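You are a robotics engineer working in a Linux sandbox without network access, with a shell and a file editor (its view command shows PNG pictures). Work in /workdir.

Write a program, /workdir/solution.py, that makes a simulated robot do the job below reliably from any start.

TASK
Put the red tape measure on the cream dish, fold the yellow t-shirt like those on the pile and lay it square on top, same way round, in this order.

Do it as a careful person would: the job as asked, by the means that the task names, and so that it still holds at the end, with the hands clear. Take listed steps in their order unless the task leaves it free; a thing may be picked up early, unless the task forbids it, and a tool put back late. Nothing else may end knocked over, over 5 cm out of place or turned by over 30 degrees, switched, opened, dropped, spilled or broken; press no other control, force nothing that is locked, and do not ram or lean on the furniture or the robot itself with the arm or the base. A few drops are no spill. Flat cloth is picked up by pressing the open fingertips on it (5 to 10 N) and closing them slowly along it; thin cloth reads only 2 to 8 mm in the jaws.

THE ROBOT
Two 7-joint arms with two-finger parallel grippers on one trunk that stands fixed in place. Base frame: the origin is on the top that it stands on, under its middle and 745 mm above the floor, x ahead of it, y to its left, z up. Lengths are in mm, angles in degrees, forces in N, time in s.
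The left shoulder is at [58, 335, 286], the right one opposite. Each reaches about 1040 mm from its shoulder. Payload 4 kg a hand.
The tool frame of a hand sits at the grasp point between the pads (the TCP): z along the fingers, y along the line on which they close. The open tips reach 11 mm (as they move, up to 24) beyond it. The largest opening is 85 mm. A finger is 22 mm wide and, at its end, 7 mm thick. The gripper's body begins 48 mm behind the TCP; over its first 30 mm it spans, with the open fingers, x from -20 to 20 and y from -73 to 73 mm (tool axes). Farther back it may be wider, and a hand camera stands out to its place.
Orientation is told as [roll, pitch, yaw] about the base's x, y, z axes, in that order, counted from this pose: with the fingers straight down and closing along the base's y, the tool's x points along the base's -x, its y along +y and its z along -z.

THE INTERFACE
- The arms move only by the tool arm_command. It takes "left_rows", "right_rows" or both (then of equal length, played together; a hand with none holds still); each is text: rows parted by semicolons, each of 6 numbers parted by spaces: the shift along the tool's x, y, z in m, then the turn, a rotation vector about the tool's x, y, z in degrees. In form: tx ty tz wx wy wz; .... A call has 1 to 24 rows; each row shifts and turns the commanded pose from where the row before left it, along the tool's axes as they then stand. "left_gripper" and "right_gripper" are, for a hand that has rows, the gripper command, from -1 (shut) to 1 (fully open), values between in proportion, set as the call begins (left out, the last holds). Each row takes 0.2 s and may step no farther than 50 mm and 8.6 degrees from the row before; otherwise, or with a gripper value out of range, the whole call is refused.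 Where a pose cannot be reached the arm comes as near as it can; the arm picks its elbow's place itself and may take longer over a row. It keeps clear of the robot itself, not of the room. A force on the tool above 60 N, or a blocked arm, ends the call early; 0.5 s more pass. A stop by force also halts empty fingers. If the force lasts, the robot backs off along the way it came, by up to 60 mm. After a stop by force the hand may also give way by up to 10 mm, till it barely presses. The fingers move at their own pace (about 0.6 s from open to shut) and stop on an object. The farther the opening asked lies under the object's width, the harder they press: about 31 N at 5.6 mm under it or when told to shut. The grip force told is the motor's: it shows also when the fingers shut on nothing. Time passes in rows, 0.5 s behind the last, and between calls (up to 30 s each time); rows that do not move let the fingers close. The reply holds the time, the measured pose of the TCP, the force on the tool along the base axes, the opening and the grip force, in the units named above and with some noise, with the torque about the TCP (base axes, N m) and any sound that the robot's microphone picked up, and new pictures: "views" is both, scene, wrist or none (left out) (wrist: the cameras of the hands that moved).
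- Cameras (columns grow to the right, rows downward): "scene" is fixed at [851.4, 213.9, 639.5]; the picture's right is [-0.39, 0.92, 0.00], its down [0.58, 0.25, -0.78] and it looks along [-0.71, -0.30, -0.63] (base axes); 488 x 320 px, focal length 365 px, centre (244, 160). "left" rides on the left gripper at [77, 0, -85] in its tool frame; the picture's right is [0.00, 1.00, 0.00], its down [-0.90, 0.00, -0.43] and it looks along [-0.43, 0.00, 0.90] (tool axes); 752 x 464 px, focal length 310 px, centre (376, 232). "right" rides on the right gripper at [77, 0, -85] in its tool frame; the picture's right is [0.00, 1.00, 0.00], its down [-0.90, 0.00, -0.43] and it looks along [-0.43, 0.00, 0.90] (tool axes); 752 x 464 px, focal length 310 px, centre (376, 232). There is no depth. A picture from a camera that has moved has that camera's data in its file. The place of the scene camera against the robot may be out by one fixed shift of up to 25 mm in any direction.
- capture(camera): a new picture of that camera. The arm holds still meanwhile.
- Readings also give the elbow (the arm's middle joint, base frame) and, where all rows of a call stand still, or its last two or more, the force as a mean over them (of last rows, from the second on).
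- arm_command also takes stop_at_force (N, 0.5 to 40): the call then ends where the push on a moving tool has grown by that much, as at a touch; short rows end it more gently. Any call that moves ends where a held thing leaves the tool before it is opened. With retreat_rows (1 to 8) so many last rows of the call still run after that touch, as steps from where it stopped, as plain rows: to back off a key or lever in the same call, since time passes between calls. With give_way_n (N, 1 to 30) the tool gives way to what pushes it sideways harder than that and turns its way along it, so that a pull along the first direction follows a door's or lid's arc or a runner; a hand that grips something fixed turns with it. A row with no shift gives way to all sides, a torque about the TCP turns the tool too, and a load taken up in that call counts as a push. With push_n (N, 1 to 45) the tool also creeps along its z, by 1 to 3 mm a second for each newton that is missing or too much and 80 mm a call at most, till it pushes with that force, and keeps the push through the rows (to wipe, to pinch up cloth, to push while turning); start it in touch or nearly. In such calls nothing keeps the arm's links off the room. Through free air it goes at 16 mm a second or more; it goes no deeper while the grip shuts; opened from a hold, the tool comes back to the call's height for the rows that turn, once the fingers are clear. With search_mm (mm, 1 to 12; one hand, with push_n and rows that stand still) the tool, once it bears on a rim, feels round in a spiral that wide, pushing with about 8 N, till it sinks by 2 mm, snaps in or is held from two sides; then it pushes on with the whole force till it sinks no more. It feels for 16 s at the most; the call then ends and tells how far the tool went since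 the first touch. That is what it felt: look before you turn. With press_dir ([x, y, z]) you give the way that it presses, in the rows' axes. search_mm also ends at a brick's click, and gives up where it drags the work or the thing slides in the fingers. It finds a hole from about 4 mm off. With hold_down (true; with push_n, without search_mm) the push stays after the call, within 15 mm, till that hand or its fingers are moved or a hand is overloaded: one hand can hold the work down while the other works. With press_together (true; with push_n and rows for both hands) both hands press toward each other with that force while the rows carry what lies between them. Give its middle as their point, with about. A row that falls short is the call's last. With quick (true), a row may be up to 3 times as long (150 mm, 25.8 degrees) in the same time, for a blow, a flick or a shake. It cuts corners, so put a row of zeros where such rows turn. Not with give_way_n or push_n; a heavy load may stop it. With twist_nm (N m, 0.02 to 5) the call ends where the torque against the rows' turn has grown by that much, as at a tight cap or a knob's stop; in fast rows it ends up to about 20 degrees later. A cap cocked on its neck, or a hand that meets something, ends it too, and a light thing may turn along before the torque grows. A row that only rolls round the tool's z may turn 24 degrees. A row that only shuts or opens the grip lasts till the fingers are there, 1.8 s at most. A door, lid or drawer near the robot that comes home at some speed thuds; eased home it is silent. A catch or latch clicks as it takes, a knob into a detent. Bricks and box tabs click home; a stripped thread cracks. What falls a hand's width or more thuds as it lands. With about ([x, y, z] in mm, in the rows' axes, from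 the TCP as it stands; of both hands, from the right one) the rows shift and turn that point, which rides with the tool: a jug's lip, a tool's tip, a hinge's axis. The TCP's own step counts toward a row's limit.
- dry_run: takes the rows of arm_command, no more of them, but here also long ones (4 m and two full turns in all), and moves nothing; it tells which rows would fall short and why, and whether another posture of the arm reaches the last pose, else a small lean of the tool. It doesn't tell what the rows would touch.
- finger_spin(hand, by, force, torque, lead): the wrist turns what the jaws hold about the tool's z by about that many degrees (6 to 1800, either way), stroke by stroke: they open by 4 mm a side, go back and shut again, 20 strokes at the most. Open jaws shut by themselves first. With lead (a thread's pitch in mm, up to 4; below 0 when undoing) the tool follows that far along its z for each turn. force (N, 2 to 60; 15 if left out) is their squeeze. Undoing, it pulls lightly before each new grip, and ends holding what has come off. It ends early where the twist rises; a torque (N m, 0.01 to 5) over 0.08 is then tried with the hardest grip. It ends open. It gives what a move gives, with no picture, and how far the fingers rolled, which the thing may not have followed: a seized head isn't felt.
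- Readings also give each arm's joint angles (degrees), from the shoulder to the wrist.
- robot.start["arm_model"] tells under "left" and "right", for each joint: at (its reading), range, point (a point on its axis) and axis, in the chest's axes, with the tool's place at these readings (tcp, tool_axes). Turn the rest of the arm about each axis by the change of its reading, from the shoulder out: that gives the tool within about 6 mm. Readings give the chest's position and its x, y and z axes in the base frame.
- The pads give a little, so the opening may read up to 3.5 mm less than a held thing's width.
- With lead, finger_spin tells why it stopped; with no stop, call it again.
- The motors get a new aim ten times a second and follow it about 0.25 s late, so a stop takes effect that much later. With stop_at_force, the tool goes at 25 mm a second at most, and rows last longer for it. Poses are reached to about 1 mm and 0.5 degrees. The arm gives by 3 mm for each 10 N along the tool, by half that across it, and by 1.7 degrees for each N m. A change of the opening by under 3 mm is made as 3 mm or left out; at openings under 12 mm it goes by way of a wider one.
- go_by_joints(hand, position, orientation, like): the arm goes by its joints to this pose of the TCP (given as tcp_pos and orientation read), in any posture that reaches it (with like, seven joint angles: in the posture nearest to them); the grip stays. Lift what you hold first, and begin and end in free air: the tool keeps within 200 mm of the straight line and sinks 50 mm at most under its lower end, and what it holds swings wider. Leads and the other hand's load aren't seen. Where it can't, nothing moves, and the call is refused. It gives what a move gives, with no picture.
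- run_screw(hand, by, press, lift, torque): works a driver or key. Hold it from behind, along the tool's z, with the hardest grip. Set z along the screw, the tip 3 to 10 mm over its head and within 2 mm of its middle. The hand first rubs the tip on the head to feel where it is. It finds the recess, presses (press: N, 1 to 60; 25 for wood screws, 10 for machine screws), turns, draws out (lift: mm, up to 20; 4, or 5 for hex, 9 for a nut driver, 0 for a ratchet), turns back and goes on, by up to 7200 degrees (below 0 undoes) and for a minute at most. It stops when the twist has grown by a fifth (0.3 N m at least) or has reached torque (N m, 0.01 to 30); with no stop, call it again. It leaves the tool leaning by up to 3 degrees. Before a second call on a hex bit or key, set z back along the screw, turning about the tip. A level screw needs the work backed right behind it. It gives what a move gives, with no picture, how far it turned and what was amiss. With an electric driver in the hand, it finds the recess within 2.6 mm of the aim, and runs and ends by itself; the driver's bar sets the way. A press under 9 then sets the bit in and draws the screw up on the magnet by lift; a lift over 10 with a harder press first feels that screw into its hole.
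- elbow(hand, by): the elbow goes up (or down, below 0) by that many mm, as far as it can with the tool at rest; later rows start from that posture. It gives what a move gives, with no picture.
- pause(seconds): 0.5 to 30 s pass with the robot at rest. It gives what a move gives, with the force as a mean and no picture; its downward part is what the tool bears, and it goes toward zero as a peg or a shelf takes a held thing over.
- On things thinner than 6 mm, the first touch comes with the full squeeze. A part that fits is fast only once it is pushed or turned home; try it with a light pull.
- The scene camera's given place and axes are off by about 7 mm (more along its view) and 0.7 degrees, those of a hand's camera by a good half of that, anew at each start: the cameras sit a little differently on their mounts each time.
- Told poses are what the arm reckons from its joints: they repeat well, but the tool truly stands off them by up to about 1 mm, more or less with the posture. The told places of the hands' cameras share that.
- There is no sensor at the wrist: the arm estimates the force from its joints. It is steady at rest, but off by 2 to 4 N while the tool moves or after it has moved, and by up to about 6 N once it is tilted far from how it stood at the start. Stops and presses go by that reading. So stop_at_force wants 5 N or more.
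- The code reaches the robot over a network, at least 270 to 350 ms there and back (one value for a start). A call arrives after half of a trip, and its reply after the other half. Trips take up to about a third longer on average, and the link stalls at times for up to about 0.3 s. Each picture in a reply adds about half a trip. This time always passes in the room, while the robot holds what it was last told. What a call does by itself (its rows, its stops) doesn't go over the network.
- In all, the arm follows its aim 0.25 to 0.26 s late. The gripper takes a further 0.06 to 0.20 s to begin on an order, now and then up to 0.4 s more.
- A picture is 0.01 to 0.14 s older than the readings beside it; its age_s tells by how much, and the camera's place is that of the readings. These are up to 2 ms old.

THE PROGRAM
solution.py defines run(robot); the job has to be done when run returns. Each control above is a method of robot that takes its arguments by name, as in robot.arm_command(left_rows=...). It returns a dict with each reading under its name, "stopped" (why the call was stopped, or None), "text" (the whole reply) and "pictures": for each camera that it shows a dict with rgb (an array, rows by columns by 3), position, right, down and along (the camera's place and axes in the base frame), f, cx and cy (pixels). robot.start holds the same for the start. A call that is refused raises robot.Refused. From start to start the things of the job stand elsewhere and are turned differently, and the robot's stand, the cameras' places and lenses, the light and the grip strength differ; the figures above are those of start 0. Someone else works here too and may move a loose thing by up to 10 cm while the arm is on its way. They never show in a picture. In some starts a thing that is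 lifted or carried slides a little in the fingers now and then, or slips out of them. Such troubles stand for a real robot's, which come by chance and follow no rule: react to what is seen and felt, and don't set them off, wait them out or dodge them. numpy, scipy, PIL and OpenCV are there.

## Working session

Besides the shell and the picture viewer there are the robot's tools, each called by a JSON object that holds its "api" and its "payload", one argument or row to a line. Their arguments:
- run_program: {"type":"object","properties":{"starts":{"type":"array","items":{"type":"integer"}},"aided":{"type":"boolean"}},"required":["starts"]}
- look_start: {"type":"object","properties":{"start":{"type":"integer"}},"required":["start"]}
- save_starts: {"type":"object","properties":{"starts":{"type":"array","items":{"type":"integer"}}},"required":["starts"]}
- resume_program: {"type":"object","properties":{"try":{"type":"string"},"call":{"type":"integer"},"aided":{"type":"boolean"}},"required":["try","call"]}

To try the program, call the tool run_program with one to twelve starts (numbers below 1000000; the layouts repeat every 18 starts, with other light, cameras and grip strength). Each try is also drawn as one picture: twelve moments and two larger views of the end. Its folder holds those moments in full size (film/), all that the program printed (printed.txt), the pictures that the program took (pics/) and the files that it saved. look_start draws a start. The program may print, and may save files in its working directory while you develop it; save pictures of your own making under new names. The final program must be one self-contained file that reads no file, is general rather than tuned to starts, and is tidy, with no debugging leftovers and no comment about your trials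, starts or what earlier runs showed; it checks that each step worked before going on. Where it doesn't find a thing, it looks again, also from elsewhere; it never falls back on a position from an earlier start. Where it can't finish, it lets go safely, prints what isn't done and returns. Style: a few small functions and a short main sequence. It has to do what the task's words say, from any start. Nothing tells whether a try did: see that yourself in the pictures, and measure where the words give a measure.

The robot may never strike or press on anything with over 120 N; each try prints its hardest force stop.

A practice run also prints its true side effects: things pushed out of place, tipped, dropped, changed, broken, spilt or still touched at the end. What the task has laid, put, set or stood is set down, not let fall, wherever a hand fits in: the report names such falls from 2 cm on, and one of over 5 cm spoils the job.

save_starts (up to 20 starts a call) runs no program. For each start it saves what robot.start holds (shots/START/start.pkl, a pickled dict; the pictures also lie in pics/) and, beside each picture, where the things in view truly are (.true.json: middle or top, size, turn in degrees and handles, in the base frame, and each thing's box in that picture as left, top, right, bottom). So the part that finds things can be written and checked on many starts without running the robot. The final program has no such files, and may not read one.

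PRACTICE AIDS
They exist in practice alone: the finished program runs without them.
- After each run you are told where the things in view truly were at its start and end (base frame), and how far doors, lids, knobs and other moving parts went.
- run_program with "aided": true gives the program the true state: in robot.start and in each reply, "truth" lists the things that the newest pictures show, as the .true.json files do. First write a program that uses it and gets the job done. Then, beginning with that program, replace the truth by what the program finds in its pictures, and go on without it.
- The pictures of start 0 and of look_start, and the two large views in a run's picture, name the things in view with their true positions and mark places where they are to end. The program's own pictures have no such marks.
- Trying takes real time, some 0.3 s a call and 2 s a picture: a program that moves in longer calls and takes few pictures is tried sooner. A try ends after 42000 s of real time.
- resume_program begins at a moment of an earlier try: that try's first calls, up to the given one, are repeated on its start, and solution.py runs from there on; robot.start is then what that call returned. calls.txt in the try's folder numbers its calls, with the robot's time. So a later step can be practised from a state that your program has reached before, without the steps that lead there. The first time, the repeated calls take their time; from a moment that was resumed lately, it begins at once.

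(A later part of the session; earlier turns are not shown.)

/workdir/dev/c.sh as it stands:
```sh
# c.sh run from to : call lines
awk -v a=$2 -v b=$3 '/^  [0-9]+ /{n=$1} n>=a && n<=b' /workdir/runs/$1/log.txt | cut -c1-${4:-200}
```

View /workdir/dev/v.png

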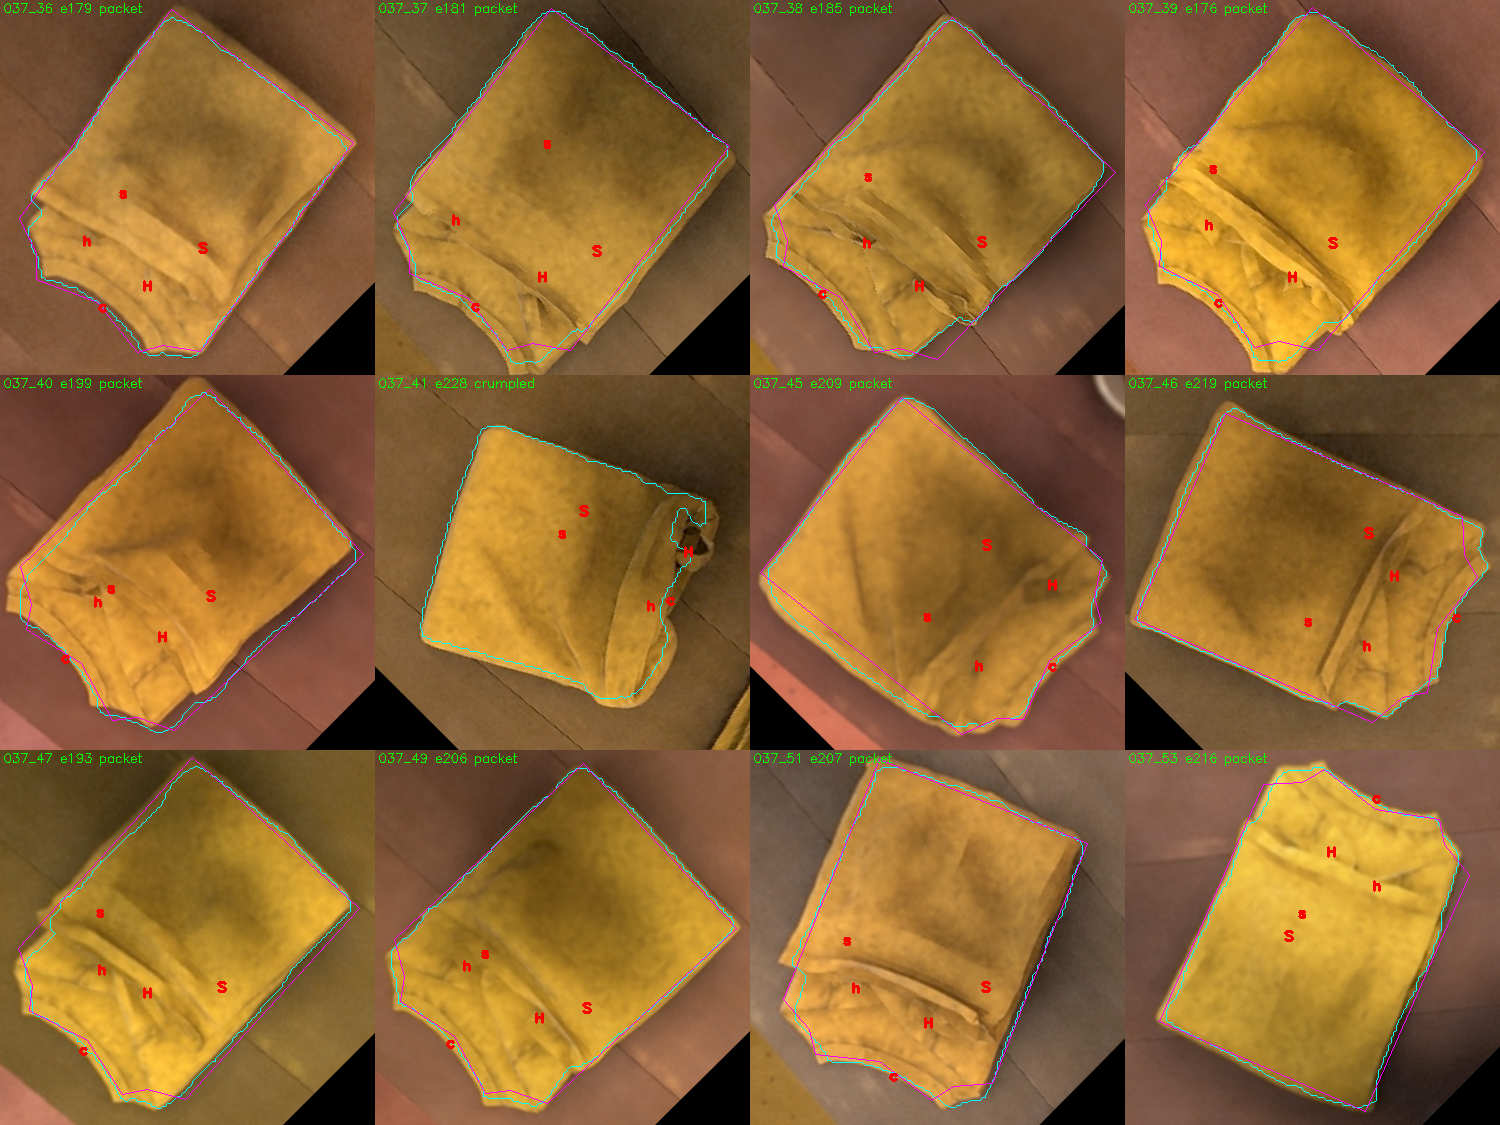

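```bash
cd /workdir; R=330 python3 dev/ex.py 4 1.8 037_41:e107,e161,e178,e197,e213 037_53:e216,e243 037_46:$(ls runs/037_start46/e*.pkl | sed -n 3p | xargs basename | cut -c1-4) 2>&1 | tail -1; ls runs/037_start53/e*; bash dev/c.sh 037_start53 226 234 700 | grep -v pic | sed -E 's/ F\[[^]]*\]//g' | sed -n '1,4p;$p' ;  bash dev/c.sh 037_start53 233 234 700;  bash dev/c.sh 037_start53 260 262 400; grep -E "^==|site|shirt" runs/037_start53/log.txt | tail -24 | cut -c1-80;  bash dev/c.sh 037_start41 146 154 150 | grep -v pic
```

```text
FileNotFoundError: [Errno 2] No such file or directory: '/workdir/runs/037_start53/e243.pkl'
runs/037_start53/e030.pkl
runs/037_start53/e112.pkl
runs/037_start53/e133.pkl
runs/037_start53/e150.pkl
runs/037_start53/e166.pkl
runs/037_start53/e182.pkl
runs/037_start53/e199.pkl
runs/037_start53/e216.pkl
runs/037_start53/e245.pkl
runs/037_start53/e272.pkl
runs/037_start53/e297.pkl
  226 t=524  l:[237,216,211][0,15,66] w85.1 q[42,-6,29,109] r:[174,75,212][0,14,-114] w85.1 q[46,16,-37,-28] 
  227 t=526 go_by_joints r:[174,75,212][0,14,-114] w85.1 q[68,13,-9,-16] 
  230 t=530  l:[251,208,24][6,14,67] w80.3 q[24,34,13,156] r:[180,75,24][9,10,-113] w80.3 q[87,38,8,-41] 
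  231 t=532  l:[250,208,22][6,14,67] z22.3 w80.8 q[23,34,11,158] r:[180,77,18][9,10,-112] z18.3 w81.3 q[86,39,7,-40] push_n 
Setback: stopped in row 2 (left hand): the force on the tool passed its limit at 72 N (the readings are from after the stop); the commanded pose is now the measured one
  233 t=535  l:[271,198,25][-1,14,66] F[0,1,15] z25.1 w28.5 q[15,33,0,172] r:[198,69,28][16,11,-112] F[-5,2,11] z27.7 w25.9 q[94,40,15,-44] push_n 
  234 t=536  l:[268,207,25][-1,14,68] F[1,0,13] z25.1 w14.1 q[4,34,-11,171] r:[202,68,28][17,11,-112] F[0,1,2] z27.8 w6.1 q[97,40,17,-45] push_n STOP stopped in row 2 (left hand): the force on the tool passed its limit at 72 N (the readings are from after the stop); the commanded pose is now the measured one NOTE left hand out of reach, approached as far as the arm can: row 1 (row 1: joint 4, 7 at its end (1 is at the shoulder); short by 3.0 mm and 2.0 degrees)
Setback: stopped in row 2 (left hand): the force on the tool passed its limit at 72 N (the readings are from after the stop); the commanded pose is now the measured one
  260 t=589  l:[254,194,24][-6,-15,80] F[4,4,12] z23.9 w54.1 q[68,35,19,23] r:[232,55,23][4,-11,79] F[-2,-4,8] z22.9 w54.1 q[55,38,-8,-152] push_n 
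  261 t=591  l:[262,192,27][-11,-15,81] F[-1,5,15] z27.3 w25.9 q[78,36,28,20] r:[243,53,25][-1,-11,80] F[-2,-3,13] z25.4 w25.9 q[62,37,-1,-155] push_n 
  262 t=592  l:[267,192,28][-14,-16,81] F[4,5,17] z28.5 w8.3 q[82,38,32,18] r:[250,51,27][-6,-11,80] F[-3,-4,10] z26.8 w6.7 q[70,36,7,-158] push_n  NOTE left hand out of reach, approached as far as the arm can: row 1 (row 1: joint 4 at its end (1 is at the shoulder); short by 5.0 mm and 4.0 degrees)
Setback: an arm fell short
-> shirt hem out [86, 254, -22] agree 0.00 hem 4.6 area 99 open 0.68 pic#29 [[-1
== lay_flat call 112 t=277 real=1041
-> site flat_need [239, 291, 310] 4.8
-> shirt flat [232, 286, -50] agree 0.94 hem 3.7 area 141 open 0.94 pic#34 [[-13
== make_room call 133 t=324 real=1301
== fold_side call 133 t=324 real=1303
-> shirt minus open [242, 293, -50] agree 0.96 hem 17.3 area 109 open 0.71 pic#3
== make_room call 150 t=362 real=1486
-> shirt minus open [130, 174, -25] agree 0.99 hem 18.1 area 108 open 0.71 pic#4
== make_room call 166 t=393 real=1661
-> shirt minus open [134, 175, -24] agree 0.98 hem 16.9 area 108 open 0.71 pic#4
== make_room call 182 t=425 real=1833
== fold_side call 182 t=425 real=1833
-> shirt strip [137, 181, -25] agree 1.00 hem 20.4 area 75 open 0.5 pic#50 [[-20
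== make_room call 199 t=460 real=2023
== fold_in_half call 199 t=460 real=2023
-> shirt packet [186, 155, -24] agree 1.00 hem 21.1 area 40 open 0.29 pic#53 [[-
== lay_on_pile call 216 t=498 real=2296
-> shirt packet [188, 141, -11] agree 1.00 hem 25.8 area 38 open 0.26 pic#58 [[-
== lay_on_pile call 245 t=556 real=2591
-> shirt packet [196, 139, -10] agree 0.99 hem 26.8 area 37 open 0.25 pic#63 [[-
== lay_on_pile call 272 t=608 real=2923
-> shirt packet [202, 139, -9] agree 0.97 hem 27.8 area 37 open 0.25 pic#68 [[-1
== unfold call 297 t=658 real=3172
  146 t=349  l:[492,34,22][2,0,84] F[0,0,3] z21.8 w51.7 q[28,50,-10,54] r:[312,-196,26][-1,-4,-159] F[-1,-2,3] z26.3 w51.2 q[26,33,0,1] push_n 
  147 t=350  l:[486,34,23][2,0,84] F[0,0,8] z23.4 w38.8 q[28,49,-10,54] r:[310,-190,26][-2,-5,-159] F[-1,-1,2] z26.5 w38.4 q[26,33,-1,0] push_n 
  148 t=352  l:[480,35,25][3,0,84] F[0,0,11] z24.6 w24.5 q[28,49,-11,55] r:[308,-185,25][-3,-4,-159] F[-1,-3,7] z25.3 w24.0 q[25,33,-2,1] push_n 
  149 t=354  l:[469,36,25][4,0,84] F[2,1,10] z25.4 w4.1 q[28,49,-11,55] r:[304,-173,26][-5,-4,-159] F[0,-1,7] z25.8 w6.0 q[24,33,-5,2] push_n 
  150 t=359  l:[389,218,454][0,0,105] F[1,-1,-1] w4.1 q[6,6,-15,54] r:[459,-52,454][12,6,-74] F[0,-1,1] w3.2 q[25,15,-12,69] 
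  151 t=362  l:[411,223,446][0,0,142] F[1,-1,0] w4.1 q[7,9,-12,20] r:[625,48,443][22,-4,-39] F[0,-1,1] w3.2 q[28,42,-16,106] 
  152 t=367  l:[126,-142,34][0,0,142] F[0,-1,1] w4.1 q[71,45,-18,-61] r:[346,-316,37][-2,4,-38] F[2,-1,0] w3.2 q[-6,32,-11,124] 
  153 t=368  l:[126,-142,35][0,0,142] F[-1,-1,1] w28.1 q[70,45,-18,-61] r:[346,-315,37][-2,4,-38] F[2,-1,0] w28.1 q[-6,32,-11,124] 
  154 t=370  l:[99,-177,135][4,-2,142] F[1,-1,-1] w28.1 q[68,38,-24,-57] r:[318,-350,137][-5,1,-38] F[0,-1,0] w28.1 q[-13,13,-14,134] 
```

```bash
cd /workdir/dev && cat parts/a_geometry.py parts/c_table.py parts/d_arms.py
```

```text
"""Put the tape measure on the dish, then fold the t-shirt and lay it on the pile.

Lengths are in mm and angles in degrees. A garment's frame is (x, y, heading): its origin lies
midway between the collar's tips, its own y runs from there to the hem, along the heading.
"""
from collections import namedtuple
from contextlib import suppress
from itertools import product

import cv2
import numpy as np
from numpy.linalg import norm
from scipy.fft import dctn, idctn
from scipy.spatial import ConvexHull, cKDTree
from scipy.spatial.transform import Rotation

HANDS = ("left", "right")
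LEFT, RIGHT = 0, 1
SIDE = (1, -1)
SHOULDERS = np.array([(60.0, 332.0, 290.0), (60.0, -332.0, 290.0)])
UPPER_ARM, FOREARM, TCP_TO_TIPS, WIDE_OPEN = 420.8, 314.4, 24.0, 85
FINGERS_DOWN = np.diag([-1.0, 1.0, -1.0])
FEET = [(0, 0, 45), (60, 332, 60), (60, -332, 60)]  # the trunk and the arms' bases: x, y, radius

HALF_WIDTH, FOLDED_LENGTH, PILE_HEIGHT = 90, 216, 55
DISH_RADIUS, DISH_HEIGHT, TAPE_RADIUS, TAPE_HEIGHT = 56, 23, 26, 20
HEM_HALF, LENGTH = 157, 425
CUFF = (243, 112)
NECK = [(0, 12), (50, 0), (62, 15)]
OPEN_SIDE = NECK + [(128, 45), CUFF, (197, 183), (HEM_HALF, 173), (HEM_HALF, LENGTH)]
FOLDED_SIDE = NECK + [(HALF_WIDTH, 28), (HALF_WIDTH, LENGTH)]
PACKET_SIDE = NECK + [(HALF_WIDTH, 28), (HALF_WIDTH, FOLDED_LENGTH)]


class Setback(Exception):
    """A step did not work; the program looks again and goes on from what it finds."""


# ---------------------------------------------------------------- plane geometry

def vec(angle):
    return np.stack([np.cos(np.radians(angle)), np.sin(np.radians(angle))], -1)


def heading(v):
    return np.degrees(np.arctan2(v[..., 1], v[..., 0]))


def unit(v):
    return v / (norm(v, axis=-1, keepdims=True) + 1e-9)


def wrap(angle, period=360):
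    return (angle + period / 2) % period - period / 2


def place(frame, points):
    """Points of a frame, in base coordinates."""
    points, turn = np.asarray(points, float), frame[..., 2]
    return frame[..., :2] + points[..., :1] * vec(turn - 90) + points[..., 1:] * vec(turn)


def local(frame, points):
    """Base coordinates, in a frame."""
    offset, turn = points[..., :2] - frame[..., :2], frame[..., 2]
    return np.stack([(offset * vec(turn - 90)).sum(-1), (offset * vec(turn)).sum(-1)], -1)


def shifted(frame, point, turn=0):
    return np.array([*place(frame, point), frame[2] + turn])


def resample(polygon, step):
    ring = np.vstack([polygon, polygon[:1]])
    run_length = np.r_[0, np.cumsum(norm(np.diff(ring, axis=0), axis=1))]
    at = np.arange(0, run_length[-1], step)
    return np.stack([np.interp(at, run_length, ring[:, i]) for i in range(2)], 1)


def garment(plus_side, minus_side):
    return np.vstack([plus_side, np.array(minus_side[:0:-1]) * [-1.0, 1.0]])


def area(polygon):
    return cv2.contourArea(polygon.astype(np.float32))


def centroid(polygon):
    moments = cv2.moments(polygon.astype(np.float32))
    return np.array([moments["m10"], moments["m01"]]) / moments["m00"]


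def depth_in(polygon, point):
    return cv2.pointPolygonTest(polygon.astype(np.float32), (float(point[0]), float(point[1])), True)


def corner(outline, direction):
    """The outline's farthest point that way, as a frame that points out of it."""
    tip = outline[np.argmax(outline @ vec(direction))]
    return np.array([*tip, heading(tip - outline[norm(outline - tip, axis=1) < 50].mean(0))])


def edge_near(outline, grip):
    """The grip, moved along its heading on to the outline."""
    across, out = local(grip, outline).T
    merit = np.where(np.hypot(2 * across, out) < 40, out - 3 * np.abs(across), -np.inf)
    if np.isinf(merit).all():
        raise Setback("the cloth's edge is not where it was")
    return shifted(grip, (0, out[merit.argmax()]))


def lack(shortfall):
    return np.maximum(shortfall, 0) ** 2 / 100


def minimise(cost, start, step, halvings):
    """Pattern search; cost takes many candidates at once."""
    moves = np.array(list(product(*((0, -size, size) if size else (0,) for size in step))), float)
    while halvings:
        costs = cost(start + moves)
        start = start + moves[costs.argmin()]
        if costs.argmin() == 0:
            moves, halvings = moves / 2, halvings - 1
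    return start, costs[0]


def fit(table, outline, shape, headings):
    """The frame that lays the shape best on the outline, and the share of both that then agrees."""
    seen, model = table.inside(resample(outline, 5)), resample(shape, 2)
    tree, fits = cKDTree(model), []
    for start in headings:
        frame = np.array([0.0, 0.0, start])
        frame[:2] = centroid(outline) - place(frame, centroid(shape))
        for scale in np.geomspace(60, 10, 50):
            gap, nearest = tree.query(local(frame, seen))
            weight = 1 / (1 + (gap / scale) ** 2) ** 2
            weight /= weight.sum()
            middle, pairs = weight @ seen, model[nearest]
            spread = (pairs - weight @ pairs).T @ ((seen - middle) * weight[:, None])
            frame[2] = 90 + np.degrees(np.arctan2(spread[0, 1] - spread[1, 0], np.trace(spread)))
            frame[:2] += middle - place(frame, weight @ pairs)
        back_gap = cKDTree(seen).query(table.inside(place(frame, model)))[0]
        fits.append((frame, min(np.mean(gap < 19), np.mean(back_gap < 19)) - gap.mean() / 1000))
    return max(fits, key=lambda found: found[1])


# ---------------------------------------------------------------- the table and the room on it

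def clearance(points, discs):
    discs = np.array(discs, float)
    return (norm(points[..., None, :2] - discs[:, :2], axis=-1) - discs[:, 2]).min(-1)


def colour_steps(view, grid):
    """For each cell of the table's plane: the strength (to 1) and doubled direction of a step in colour."""
    red, green, blue = cv2.split(np.log(cv2.blur(cv2.medianBlur(view.rgb, 7).astype(np.float32), (3, 3)) + 6))
    seen = ~grown(view.sample(view.clear, grid) < 0.5, 3)
    step = 0
    for channel in (green, 2 * (red - green), green - blue):
        along_x, along_y = np.gradient(cv2.GaussianBlur(view.sample(channel, grid), (0, 0), 0.8))
        step = step + (along_x + 1j * along_y) ** 2
    return seen * np.clip(np.abs(step) ** 0.5 / 0.03 - 1, 0, 1) * np.exp(1j * np.angle(step))


def remoteness(hand, spots):
    """How hard it is for an upright hand to work at these spots."""
    reach = norm(spots - SHOULDERS[hand, :2], axis=-1)
    behind_trunk = lack(70 + 0.3 * np.maximum(-SIDE[hand] * spots[..., 1], 0) - spots[..., 0]) / 2
    return lack(250 - reach) / 6 + lack(reach - 690) / 2 + 3 * lack(68 - clearance(spots, FEET)) + behind_trunk


def awkwardness(pairs):
    """How hard it is for the left and the right hand to work at these pairs of spots together."""
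    arms = pairs - SHOULDERS[:, :2]
    across = pairs[..., ::-1, :] - SHOULDERS[:, :2]
    along = np.clip((across * arms).sum(-1) / (arms ** 2 + 1).sum(-1), 0, 1)
    in_the_way = lack(140 - norm(across - along[..., None] * arms, axis=-1)).sum(-1)
    crossed = lack(10 + (norm(arms, axis=-1) - norm(across, axis=-1)).sum(-1))
    return in_the_way + crossed + remoteness(LEFT, pairs[..., LEFT, :]) + remoteness(RIGHT, pairs[..., RIGHT, :])


def handling(frames, holds, first_hands=(LEFT, RIGHT)):
    """The awkwardness of a series of two-handed holds in each frame; first_hands may take the first spot of each."""
    pairs = place(frames[:, None, None], holds)
    return np.min([awkwardness(pairs[:, :, ::SIDE[hand]]).sum(-1) for hand in first_hands], 0)


class Table:
    """The top's height in the base frame, its edges as outward normals and distances, and what stands on it."""

    def __init__(self):
        self.z, self.normals, self.distances = -4.0, vec(np.arange(0, 360, 90)), np.full(4, 1200.0)
        self.things, self.camera_shifts = {"robot": FEET}, np.zeros((2, 3))

    def margin(self, points):
        return (self.distances - points @ self.normals.T).min(-1)

    def inside(self, points):
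        return points[self.margin(points) > 7]

    def discs(self):
        return np.array([disc for discs in self.things.values() for disc in discs], float)

    def room(self, points):
        return np.minimum(self.margin(points), clearance(points, self.discs()))

    def spots(self, spacing):
        """Places all over the part of the top that the hands reach."""
        spots = np.array(list(product(range(30, 850, spacing), range(-750, 751, spacing))), float)
        return spots[(self.margin(spots) > 50) & (np.minimum(remoteness(LEFT, spots), remoteness(RIGHT, spots)) < 10)]

    def lookouts(self):
        return [spot for spot in np.array(list(product((250.0, 520.0), (0, 280, -280, 560, -560)))) if self.margin(spot) > -50]

    def crowding(self, frames, zone, may_overhang=False):
        """How far a convex zone of each frame runs into things or over the edge."""
        sides, discs = ConvexHull(zone).equations, self.discs()
        outside = (local(frames[:, None], discs) @ sides[:, :2].T + sides[:, 2]).max(-1)
        gaps = [(outside - discs[:, 2]).min(-1)]
        if not may_overhang:
            gaps.append(self.margin(place(frames[:, None], zone)).min(-1))
        return sum(lack(10 - gap) + lack(50 - gap) / 40 for gap in gaps)

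    def best_site(self, cost):
        """The frame on the table with the least cost, and that cost."""
        spots = self.spots(40)
        frames = np.vstack([np.c_[spots - LENGTH / 2 * vec(turn), np.full(len(spots), turn)] for turn in range(0, 360, 20)])
        starts = frames[np.argsort(cost(frames))[:8]]
        return min((minimise(cost, start, (16, 16, 6), 3) for start in starts), key=lambda found: found[1])

    def find_edges(self, views):
        """An edge is a long straight step in colour that two views put in the same place."""
        cell, shortest = 4.0, 200
        grid = np.dstack(np.mgrid[-500:1100:cell, -1000:1000:cell])
        steps = np.array([colour_steps(view, grid) for view in views])
        marked = (np.abs(steps) > 0.2).sum(0) >= 2
        points, steps = grid[marked], steps[:, marked]
        best = (0, self.normals, self.distances)
        for angle in np.arange(0, 90, 0.5):
            normals, distances, total = vec(angle + np.arange(0, 360, 90)), [], 0
            for normal in normals:
                agree = np.clip(4 * (steps / complex(*normal) ** 2).real - 3 * np.abs(steps), 0, 1)
                least = max(normal @ foot[:2] + foot[2] for foot in FEET) - 15
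                edges = np.arange(least, least + 900, cell)
                length = cell * np.histogram(points @ normal, edges, weights=np.sort(agree, 0)[-2])[0]
                length = np.convolve(length, [0.25, 0.5, 0.25], "same")
                first = np.argmax(length > max(shortest, 0.6 * length.max()))
                peak = first + np.argmax(length[first:first + 4])
                distances.append(edges[peak] + cell / 2 if length[peak] > shortest else 1200.0)
                total += length[peak]
            best = max(best, (total, normals, np.array(distances)), key=lambda found: found[0])
        _, self.normals, self.distances = best

    def find_clutter(self, views):
        """Notes as an obstacle whatever else no view shows as plain wood."""
        grid = np.dstack(np.mgrid[100:800:5.0, -800:800:5.0])
        contrast = np.full(grid.shape[:2], np.nan)
        for view in views:
            red = cv2.medianBlur(view.rgb, 5)[..., 0] + np.float32(6)
            seen = (view.sample(view.clear, grid, 30) > 0.9) & (view.slant(grid) < 1.5)
            contrast[seen] = np.fmin(contrast, view.sample(cv2.dilate(red, disc(5)) / cv2.erode(red, disc(5)), grid, 30))[seen]
        for ring in rings((contrast > 1.42) & (self.margin(grid) > 25) & (clearance(grid, self.discs()) > 45)):
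            if area(grid[ring]) > 900:
                self.things.setdefault("clutter", []).extend((*spot, 5) for spot in resample(grid[ring], 40))


# ---------------------------------------------------------------- the arms

# The robot's shape as balls (x, y, z, radius): a hand in its own axes from the fingertips, and what is fixed.
HAND_BALLS = np.array([(0, 0, -15, 15), (0, 38, -85, 28), (0, -38, -85, 28), (70, 0, -120, 34),
                       (0, 0, -140, 48), (0, 0, -200, 52), (0, 0, -265, 54), (0, 0, -334, 60)], float)
FIXED_BALLS = np.array([(0, 0, z, 48 if z < 100 else 43) for z in range(20, 900, 40)] +
                       [(60, y, z, 58 if z < 200 else 80) for y in (332, -332) for z in range(40, 300, 62)], float)
ARM_RADII = np.r_[HAND_BALLS[:, 3], np.full(10, 60)]
WRIST, ELBOW = 7, 12
STILL = "0 0 0 0 0 0"
HARMLESS_STOPS = [("stop_at_force", "as much as"), ("push_n", "left the tool")]


def pose(spot, height, yaw, lean=(0, 0)):
    """Where the fingertips are, the yaw, and the way (in degrees) that the fingers point off the vertical."""
    return np.array([spot[0], spot[1], height, yaw, *lean], float)


def parked(hand, other=(0, 0), most=45):
    """Out of the way, and farther round the more the other hand comes over to this side."""
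    swing = SIDE[hand] * np.clip(SIDE[hand] * other[1] / 6 - 10, 15, most)
    return pose(SHOULDERS[hand, :2] + 360 * vec(swing), 340, 180 + swing)


def easy_yaw(hand, spot, yaw, period=360):
    """The yaw, give or take whole periods, that is nearest to the middle of the wrist's range."""
    middle = heading(spot[:2] - SHOULDERS[hand, :2]) + 180
    return middle + wrap(yaw - middle, period)


def tool_axes(poses):
    lean = Rotation.from_rotvec(poses[:, 4:] @ [[0, -1, 0], [1, 0, 0]], degrees=True)
    return (lean * Rotation.from_euler("z", poses[:, 3:4], degrees=True)).as_matrix() @ FINGERS_DOWN


def overlap(balls, radii, others, other_radii):
    gaps = norm(balls[..., None, :] - others[..., None, :, :], axis=-1) - radii[:, None] - other_radii
    return lack(-gaps.min((-1, -2)))


def arm_shape(hand, poses):
    """The arm's balls, elbow up, and by how much each pose overtaxes its joints or meets what is fixed."""
    axes = tool_axes(poses)
    balls = poses[:, None, :3] + HAND_BALLS[:, :3] @ axes.transpose(0, 2, 1)
    wrist = balls[:, -1] - SHOULDERS[hand]
    span, out = norm(wrist, axis=1), unit(wrist)
    along = np.minimum((UPPER_ARM ** 2 - FOREARM ** 2 + span ** 2) / (2 * span), UPPER_ARM)[:, None]
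    elbow = along * out + np.sqrt(UPPER_ARM ** 2 - along ** 2) * unit([0, 0, 1] - out * out[:, 2:])
    forearm = np.einsum("ni,nij->nj", unit(wrist - elbow), axes)
    bend = np.degrees(np.arccos(forearm[:, 2]))
    twist = poses[:, 3] - heading(wrist) - 180
    twist = twist + wrap(heading(forearm) - twist)
    shares = np.arange(1, 6)[:, None] / 5
    links = np.hstack([wrist[:, None] + shares * (elbow - wrist)[:, None], (1 - shares) * elbow[:, None]])
    balls = np.hstack([balls, SHOULDERS[hand] + links])
    joints = lack(span - 712) + lack(262 - span) + lack(160 - norm(wrist[:, :2], axis=1)) + lack(-wrist[:, 0])
    joints += 16 * lack(bend - 110) + 4 * lack(18 - bend) + lack(np.abs(twist) - 140) / 4
    low = lack(HAND_BALLS[1:, 3] + 10 - balls[:, 1:len(HAND_BALLS), 2]).max(1)
    return balls, joints + low + overlap(balls[:, :ELBOW], ARM_RADII[:ELBOW], FIXED_BALLS[:, :3], FIXED_BALLS[:, 3])


def strain(pairs):
    (left, left_strain), (right, right_strain) = arm_shape(LEFT, pairs[:, LEFT]), arm_shape(RIGHT, pairs[:, RIGHT])
    return left_strain + right_strain + overlap(left, ARM_RADII, right, ARM_RADII)


def settle(pair, hands, first_leans):
    """The two poses with the given hands leant as little as lets the arms take them, and the cost of that."""
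    def leant(leans):
        return np.dstack([np.broadcast_to(pair[:, :4], (len(leans), 2, 4)), leans.reshape(-1, 2, 2)])

    def cost(leans):
        change = leans.reshape(-1, 2, 2) - pair[:, 4:]
        one_finger_up = (change * vec(pair[:, 3] + 90)).sum(-1) ** 2 * 20 * np.exp(-pair[:, 2] / 25)
        return ((change ** 2).sum(-1) + one_finger_up).sum(-1) / 100 + 50 * strain(leant(leans))

    if strain(pair[None])[0] < 0.01:
        return pair, 0.0
    free = np.repeat([hand in hands for hand in (LEFT, RIGHT)], 2)
    leans, least = minimise(cost, np.where(free, first_leans.ravel(), pair[:, 4:].ravel()), 8 * free, 4)
    return leant(leans[None])[0], least


def between(start, end, share, hands):
    """Part of the way from one pair of poses to another; if both hands move, the line between them turns evenly."""
    pair = start + share * (end - start)
    if len(hands) == 2:
        lines = np.array([start[LEFT, :2] - start[RIGHT, :2], end[LEFT, :2] - end[RIGHT, :2]])
        weights = np.array([1 - share, share])
        half = weights @ norm(lines, axis=1) / 2 * vec(90 + weights @ wrap(heading(lines) - 90))
        pair[:, :2] = pair[:, :2].mean(0) + [half, -half]
    return pair


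def detour(start, end, hands):
    """Paths from one pair of poses to another that bow out in front of the trunk and the shoulders."""
    pairs = np.array([between(start, end, share, hands) for share in (0, 0.12, 0.35, 0.65, 0.88, 1)])
    limits = [stop[:, 0] + 4 * np.abs(pairs[..., 1] - stop[:, 1]) for stop in (start, end)]
    pairs[..., 0] = np.maximum(pairs[..., 0], np.min(limits, 0).clip(max=250))
    return {hand: pairs[:, hand] for hand in hands}


def keyframes(paths, others):
    """Each hand's poses, paired with the other hand's."""
    count = len(next(iter(paths.values())))
    return np.stack([paths[hand] if hand in paths else [others[hand]] * count for hand in (LEFT, RIGHT)], 1)


def route(start, paths, step):
    """Pairs of poses along the paths, no farther apart than a row may step."""
    coarse = [start]
    for key in keyframes(paths, start):
        last = coarse[-1]
        key = settle(key, paths, last[:, 4:])[0]
        count = int(max(norm((key - last)[:, :3], axis=1).max() / step, np.abs(key - last)[:, 3].max() / 16)) + 1
        for share in np.arange(1, count) / count:
            pair = between(last, key, share, paths)
            coarse.append(settle(pair, paths, pair[:, 4:])[0])
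        coarse.append(key)
    if strain(np.array(coarse))[2:].max(initial=0) > 6:
        raise Setback("the arms have no way there")
    fine = [start]
    for last, pair in zip(coarse, coarse[1:]):
        change = pair - last
        turn = Rotation.from_matrix(tool_axes(last).transpose(0, 2, 1) @ tool_axes(pair)).magnitude()
        count = int(max(norm(change[:, :3], axis=1).max() / 46, np.degrees(turn).max() / 8.3)) + 1
        fine += [last + change * share for share in np.arange(1, count + 1) / count]
    return np.array(fine)


def rows(poses):
    axes = tool_axes(poses)
    shifts = np.einsum("ni,nij->nj", np.diff(poses[:, :3] - TCP_TO_TIPS * axes[:, :, 2], axis=0), axes[:-1])
    turns = Rotation.from_matrix(axes[:-1].transpose(0, 2, 1) @ axes[1:]).as_rotvec(degrees=True)
    return [" ".join(f"{value:.6f}" for value in row) for row in np.hstack([shifts / 1000, turns])]


class Arms:
    """Both arms. A path is a list of poses, and paths are given as {hand: path}."""

    def __init__(self, robot, table):
        self.robot, self.table, self.reading = robot, table, robot.start
        self.holding = set()
        self.poses = np.array([pose(self.read(hand, "tcp_pos"), 0, 0) for hand in (LEFT, RIGHT)])
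        for hand in (LEFT, RIGHT):
            azimuth = heading(self.poses[hand, :2] - SHOULDERS[hand, :2])
            self.poses[hand, 3] = azimuth + 180 - SIDE[hand] * self.read(hand, "joint angles")[6]
        self.take(robot.start)

    def read(self, hand, name):
        return np.array(self.reading[f"{HANDS[hand]}_{name}"], float)

    def take(self, reading):
        self.reading = reading
        for hand in (LEFT, RIGHT):
            turn = Rotation.from_euler("xyz", self.read(hand, "orientation"), degrees=True)
            fingers = turn.apply([0, 0, -1])
            lean = unit(fingers[:2]) * np.degrees(np.arctan2(norm(fingers[:2]), -fingers[2]))
            yaw = heading((Rotation.from_rotvec([-lean[1], lean[0], 0], degrees=True) * turn).apply([1, 0, 0]))
            tips = self.read(hand, "tcp_pos") + TCP_TO_TIPS * fingers
            self.poses[hand] = pose(tips, tips[2] - self.table.z, self.poses[hand, 3] + wrap(yaw - self.poses[hand, 3]), lean)

    def send(self, hand_rows, opening=None, **options):
        for first in range(0, len(next(iter(hand_rows.values()))), 24):
            call = {f"{HANDS[hand]}_rows": ";".join(own[first:first + 24]) for hand, own in hand_rows.items()}
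            if opening is not None and first == 0:
                call.update({f"{HANDS[hand]}_gripper": 2 * opening / WIDE_OPEN - 1 for hand in hand_rows})
            self.take(self.robot.arm_command(**call, **options))
            if any(self.read(hand, "gripper_width") < 0.7 for hand in self.holding):
                raise Setback("a hand has lost its hold")
            if self.reading["stopped"]:
                if any(option in options and words in self.reading["stopped"] for option, words in HARMLESS_STOPS):
                    return
                raise Setback(self.reading["stopped"])
            if "out of reach" in self.reading["text"]:
                raise Setback("an arm fell short")

    def move(self, paths, opening=None, step=45, rest=0, **options):
        pairs = route(self.poses, paths, step)
        self.send({hand: rows(pairs[:, hand]) + [STILL] * rest for hand in paths}, opening, **options)

    def stay(self, hands, count, opening=None, **options):
        self.send({hand: [STILL] * count for hand in hands}, opening, **options)

    def raised(self, hand, height):
        return pose(self.poses[hand], height, self.poses[hand, 3])

    def unwind(self, hand):
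        """Brings the elbow back up, and the shoulder's joints back where they have wound up against each other."""
        angles = self.read(hand, "joint angles")
        balls = arm_shape(hand, self.poses[[hand]])[0][0]
        if abs(angles[2]) > 50 or norm(self.read(hand, "elbow") - balls[ELBOW]) > 50:
            azimuth = heading(balls[WRIST] - SHOULDERS[hand])
            tilt = np.degrees((balls[ELBOW] - SHOULDERS[hand])[:2] @ vec(azimuth) / UPPER_ARM)
            like = np.array([-SIDE[hand] * azimuth, tilt, 0, angles[3], 0, angles[5], angles[6]])
            here = {"position": self.read(hand, "tcp_pos").tolist(), "orientation": self.read(hand, "orientation").tolist()}
            with suppress(self.robot.Refused):
                self.take(self.robot.go_by_joints(hand=HANDS[hand], like=like.tolist(), **here))

    def easiest(self, options):
        """Of several sets of paths, the one that needs the least leaning and travel."""
        def cost(paths):
            first = next(iter(paths.values()))[0]
            keys = keyframes(paths, [self.poses[hand] if hand in self.holding else parked(hand, first) for hand in (LEFT, RIGHT)])
            keys = keys[np.unique(np.linspace(0, len(keys) - 1, 5).round().astype(int))]
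            travel = sum(norm((keys[0, hand] - self.poses[hand])[:4] * [1, 1, 1, 3]) for hand in paths)
            twist = np.abs(keys[..., 3] - heading(keys[..., :2] - SHOULDERS[:, :2]) - 180)[:, list(paths)].max(0)
            leaning = sum(settle(key, paths, key[:, 4:])[1] * (1 if key[:, 2].min() > 0 else 3) for key in keys)
            nearness = lack(230 - norm(keys[:, LEFT, :2] - keys[:, RIGHT, :2], axis=1).min()) / 20
            return leaning + nearness + travel / 2000 + sum(twist / 300 + lack(twist - 100))
        return min(options, key=cost)

    def approach(self, poses, opening=WIDE_OPEN):
        """Brings empty hands to poses in free air, and an idle hand out of their way."""
        empty = [hand for hand in (LEFT, RIGHT) if hand not in self.holding]
        start, end = self.poses.copy(), self.poses.copy()
        for hand in empty:
            start[hand] = self.raised(hand, max(start[hand, 2], 130))
            end[hand] = poses[hand] if hand in poses else parked(hand, *poses.values())
        paths = detour(start, end, empty)
        swing = np.abs(heading(end[:, :2] - SHOULDERS[:, :2]) - heading(start[:, :2] - SHOULDERS[:, :2])).max()
        for leg in np.split(np.arange(6), [3, 4][:int(swing // 40)]):
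            self.move({hand: path[leg] for hand, path in paths.items()}, opening)
            for hand in empty:
                self.unwind(hand)

    def view(self, hand):
        return View(self.robot.capture(camera=HANDS[hand])["pictures"][HANDS[hand]], hand, self.table)

    def look(self, spot, height=330):
        """A view of the spot from straight above, or from as near to that as the robot's own body allows."""
        spot = np.array(spot[:2], float)
        while clearance(spot, FEET) < 95 or spot[0] < 90:
            spot[0] += 10
        options = [{hand: [pose(spot, height, easy_yaw(hand, spot, yaw))]}
                   for hand in (LEFT, RIGHT) if hand not in self.holding for yaw in range(0, 360, 45)]
        (hand, path), = self.easiest(options).items()
        self.approach({hand: path[0]})
        return self.view(hand)
```

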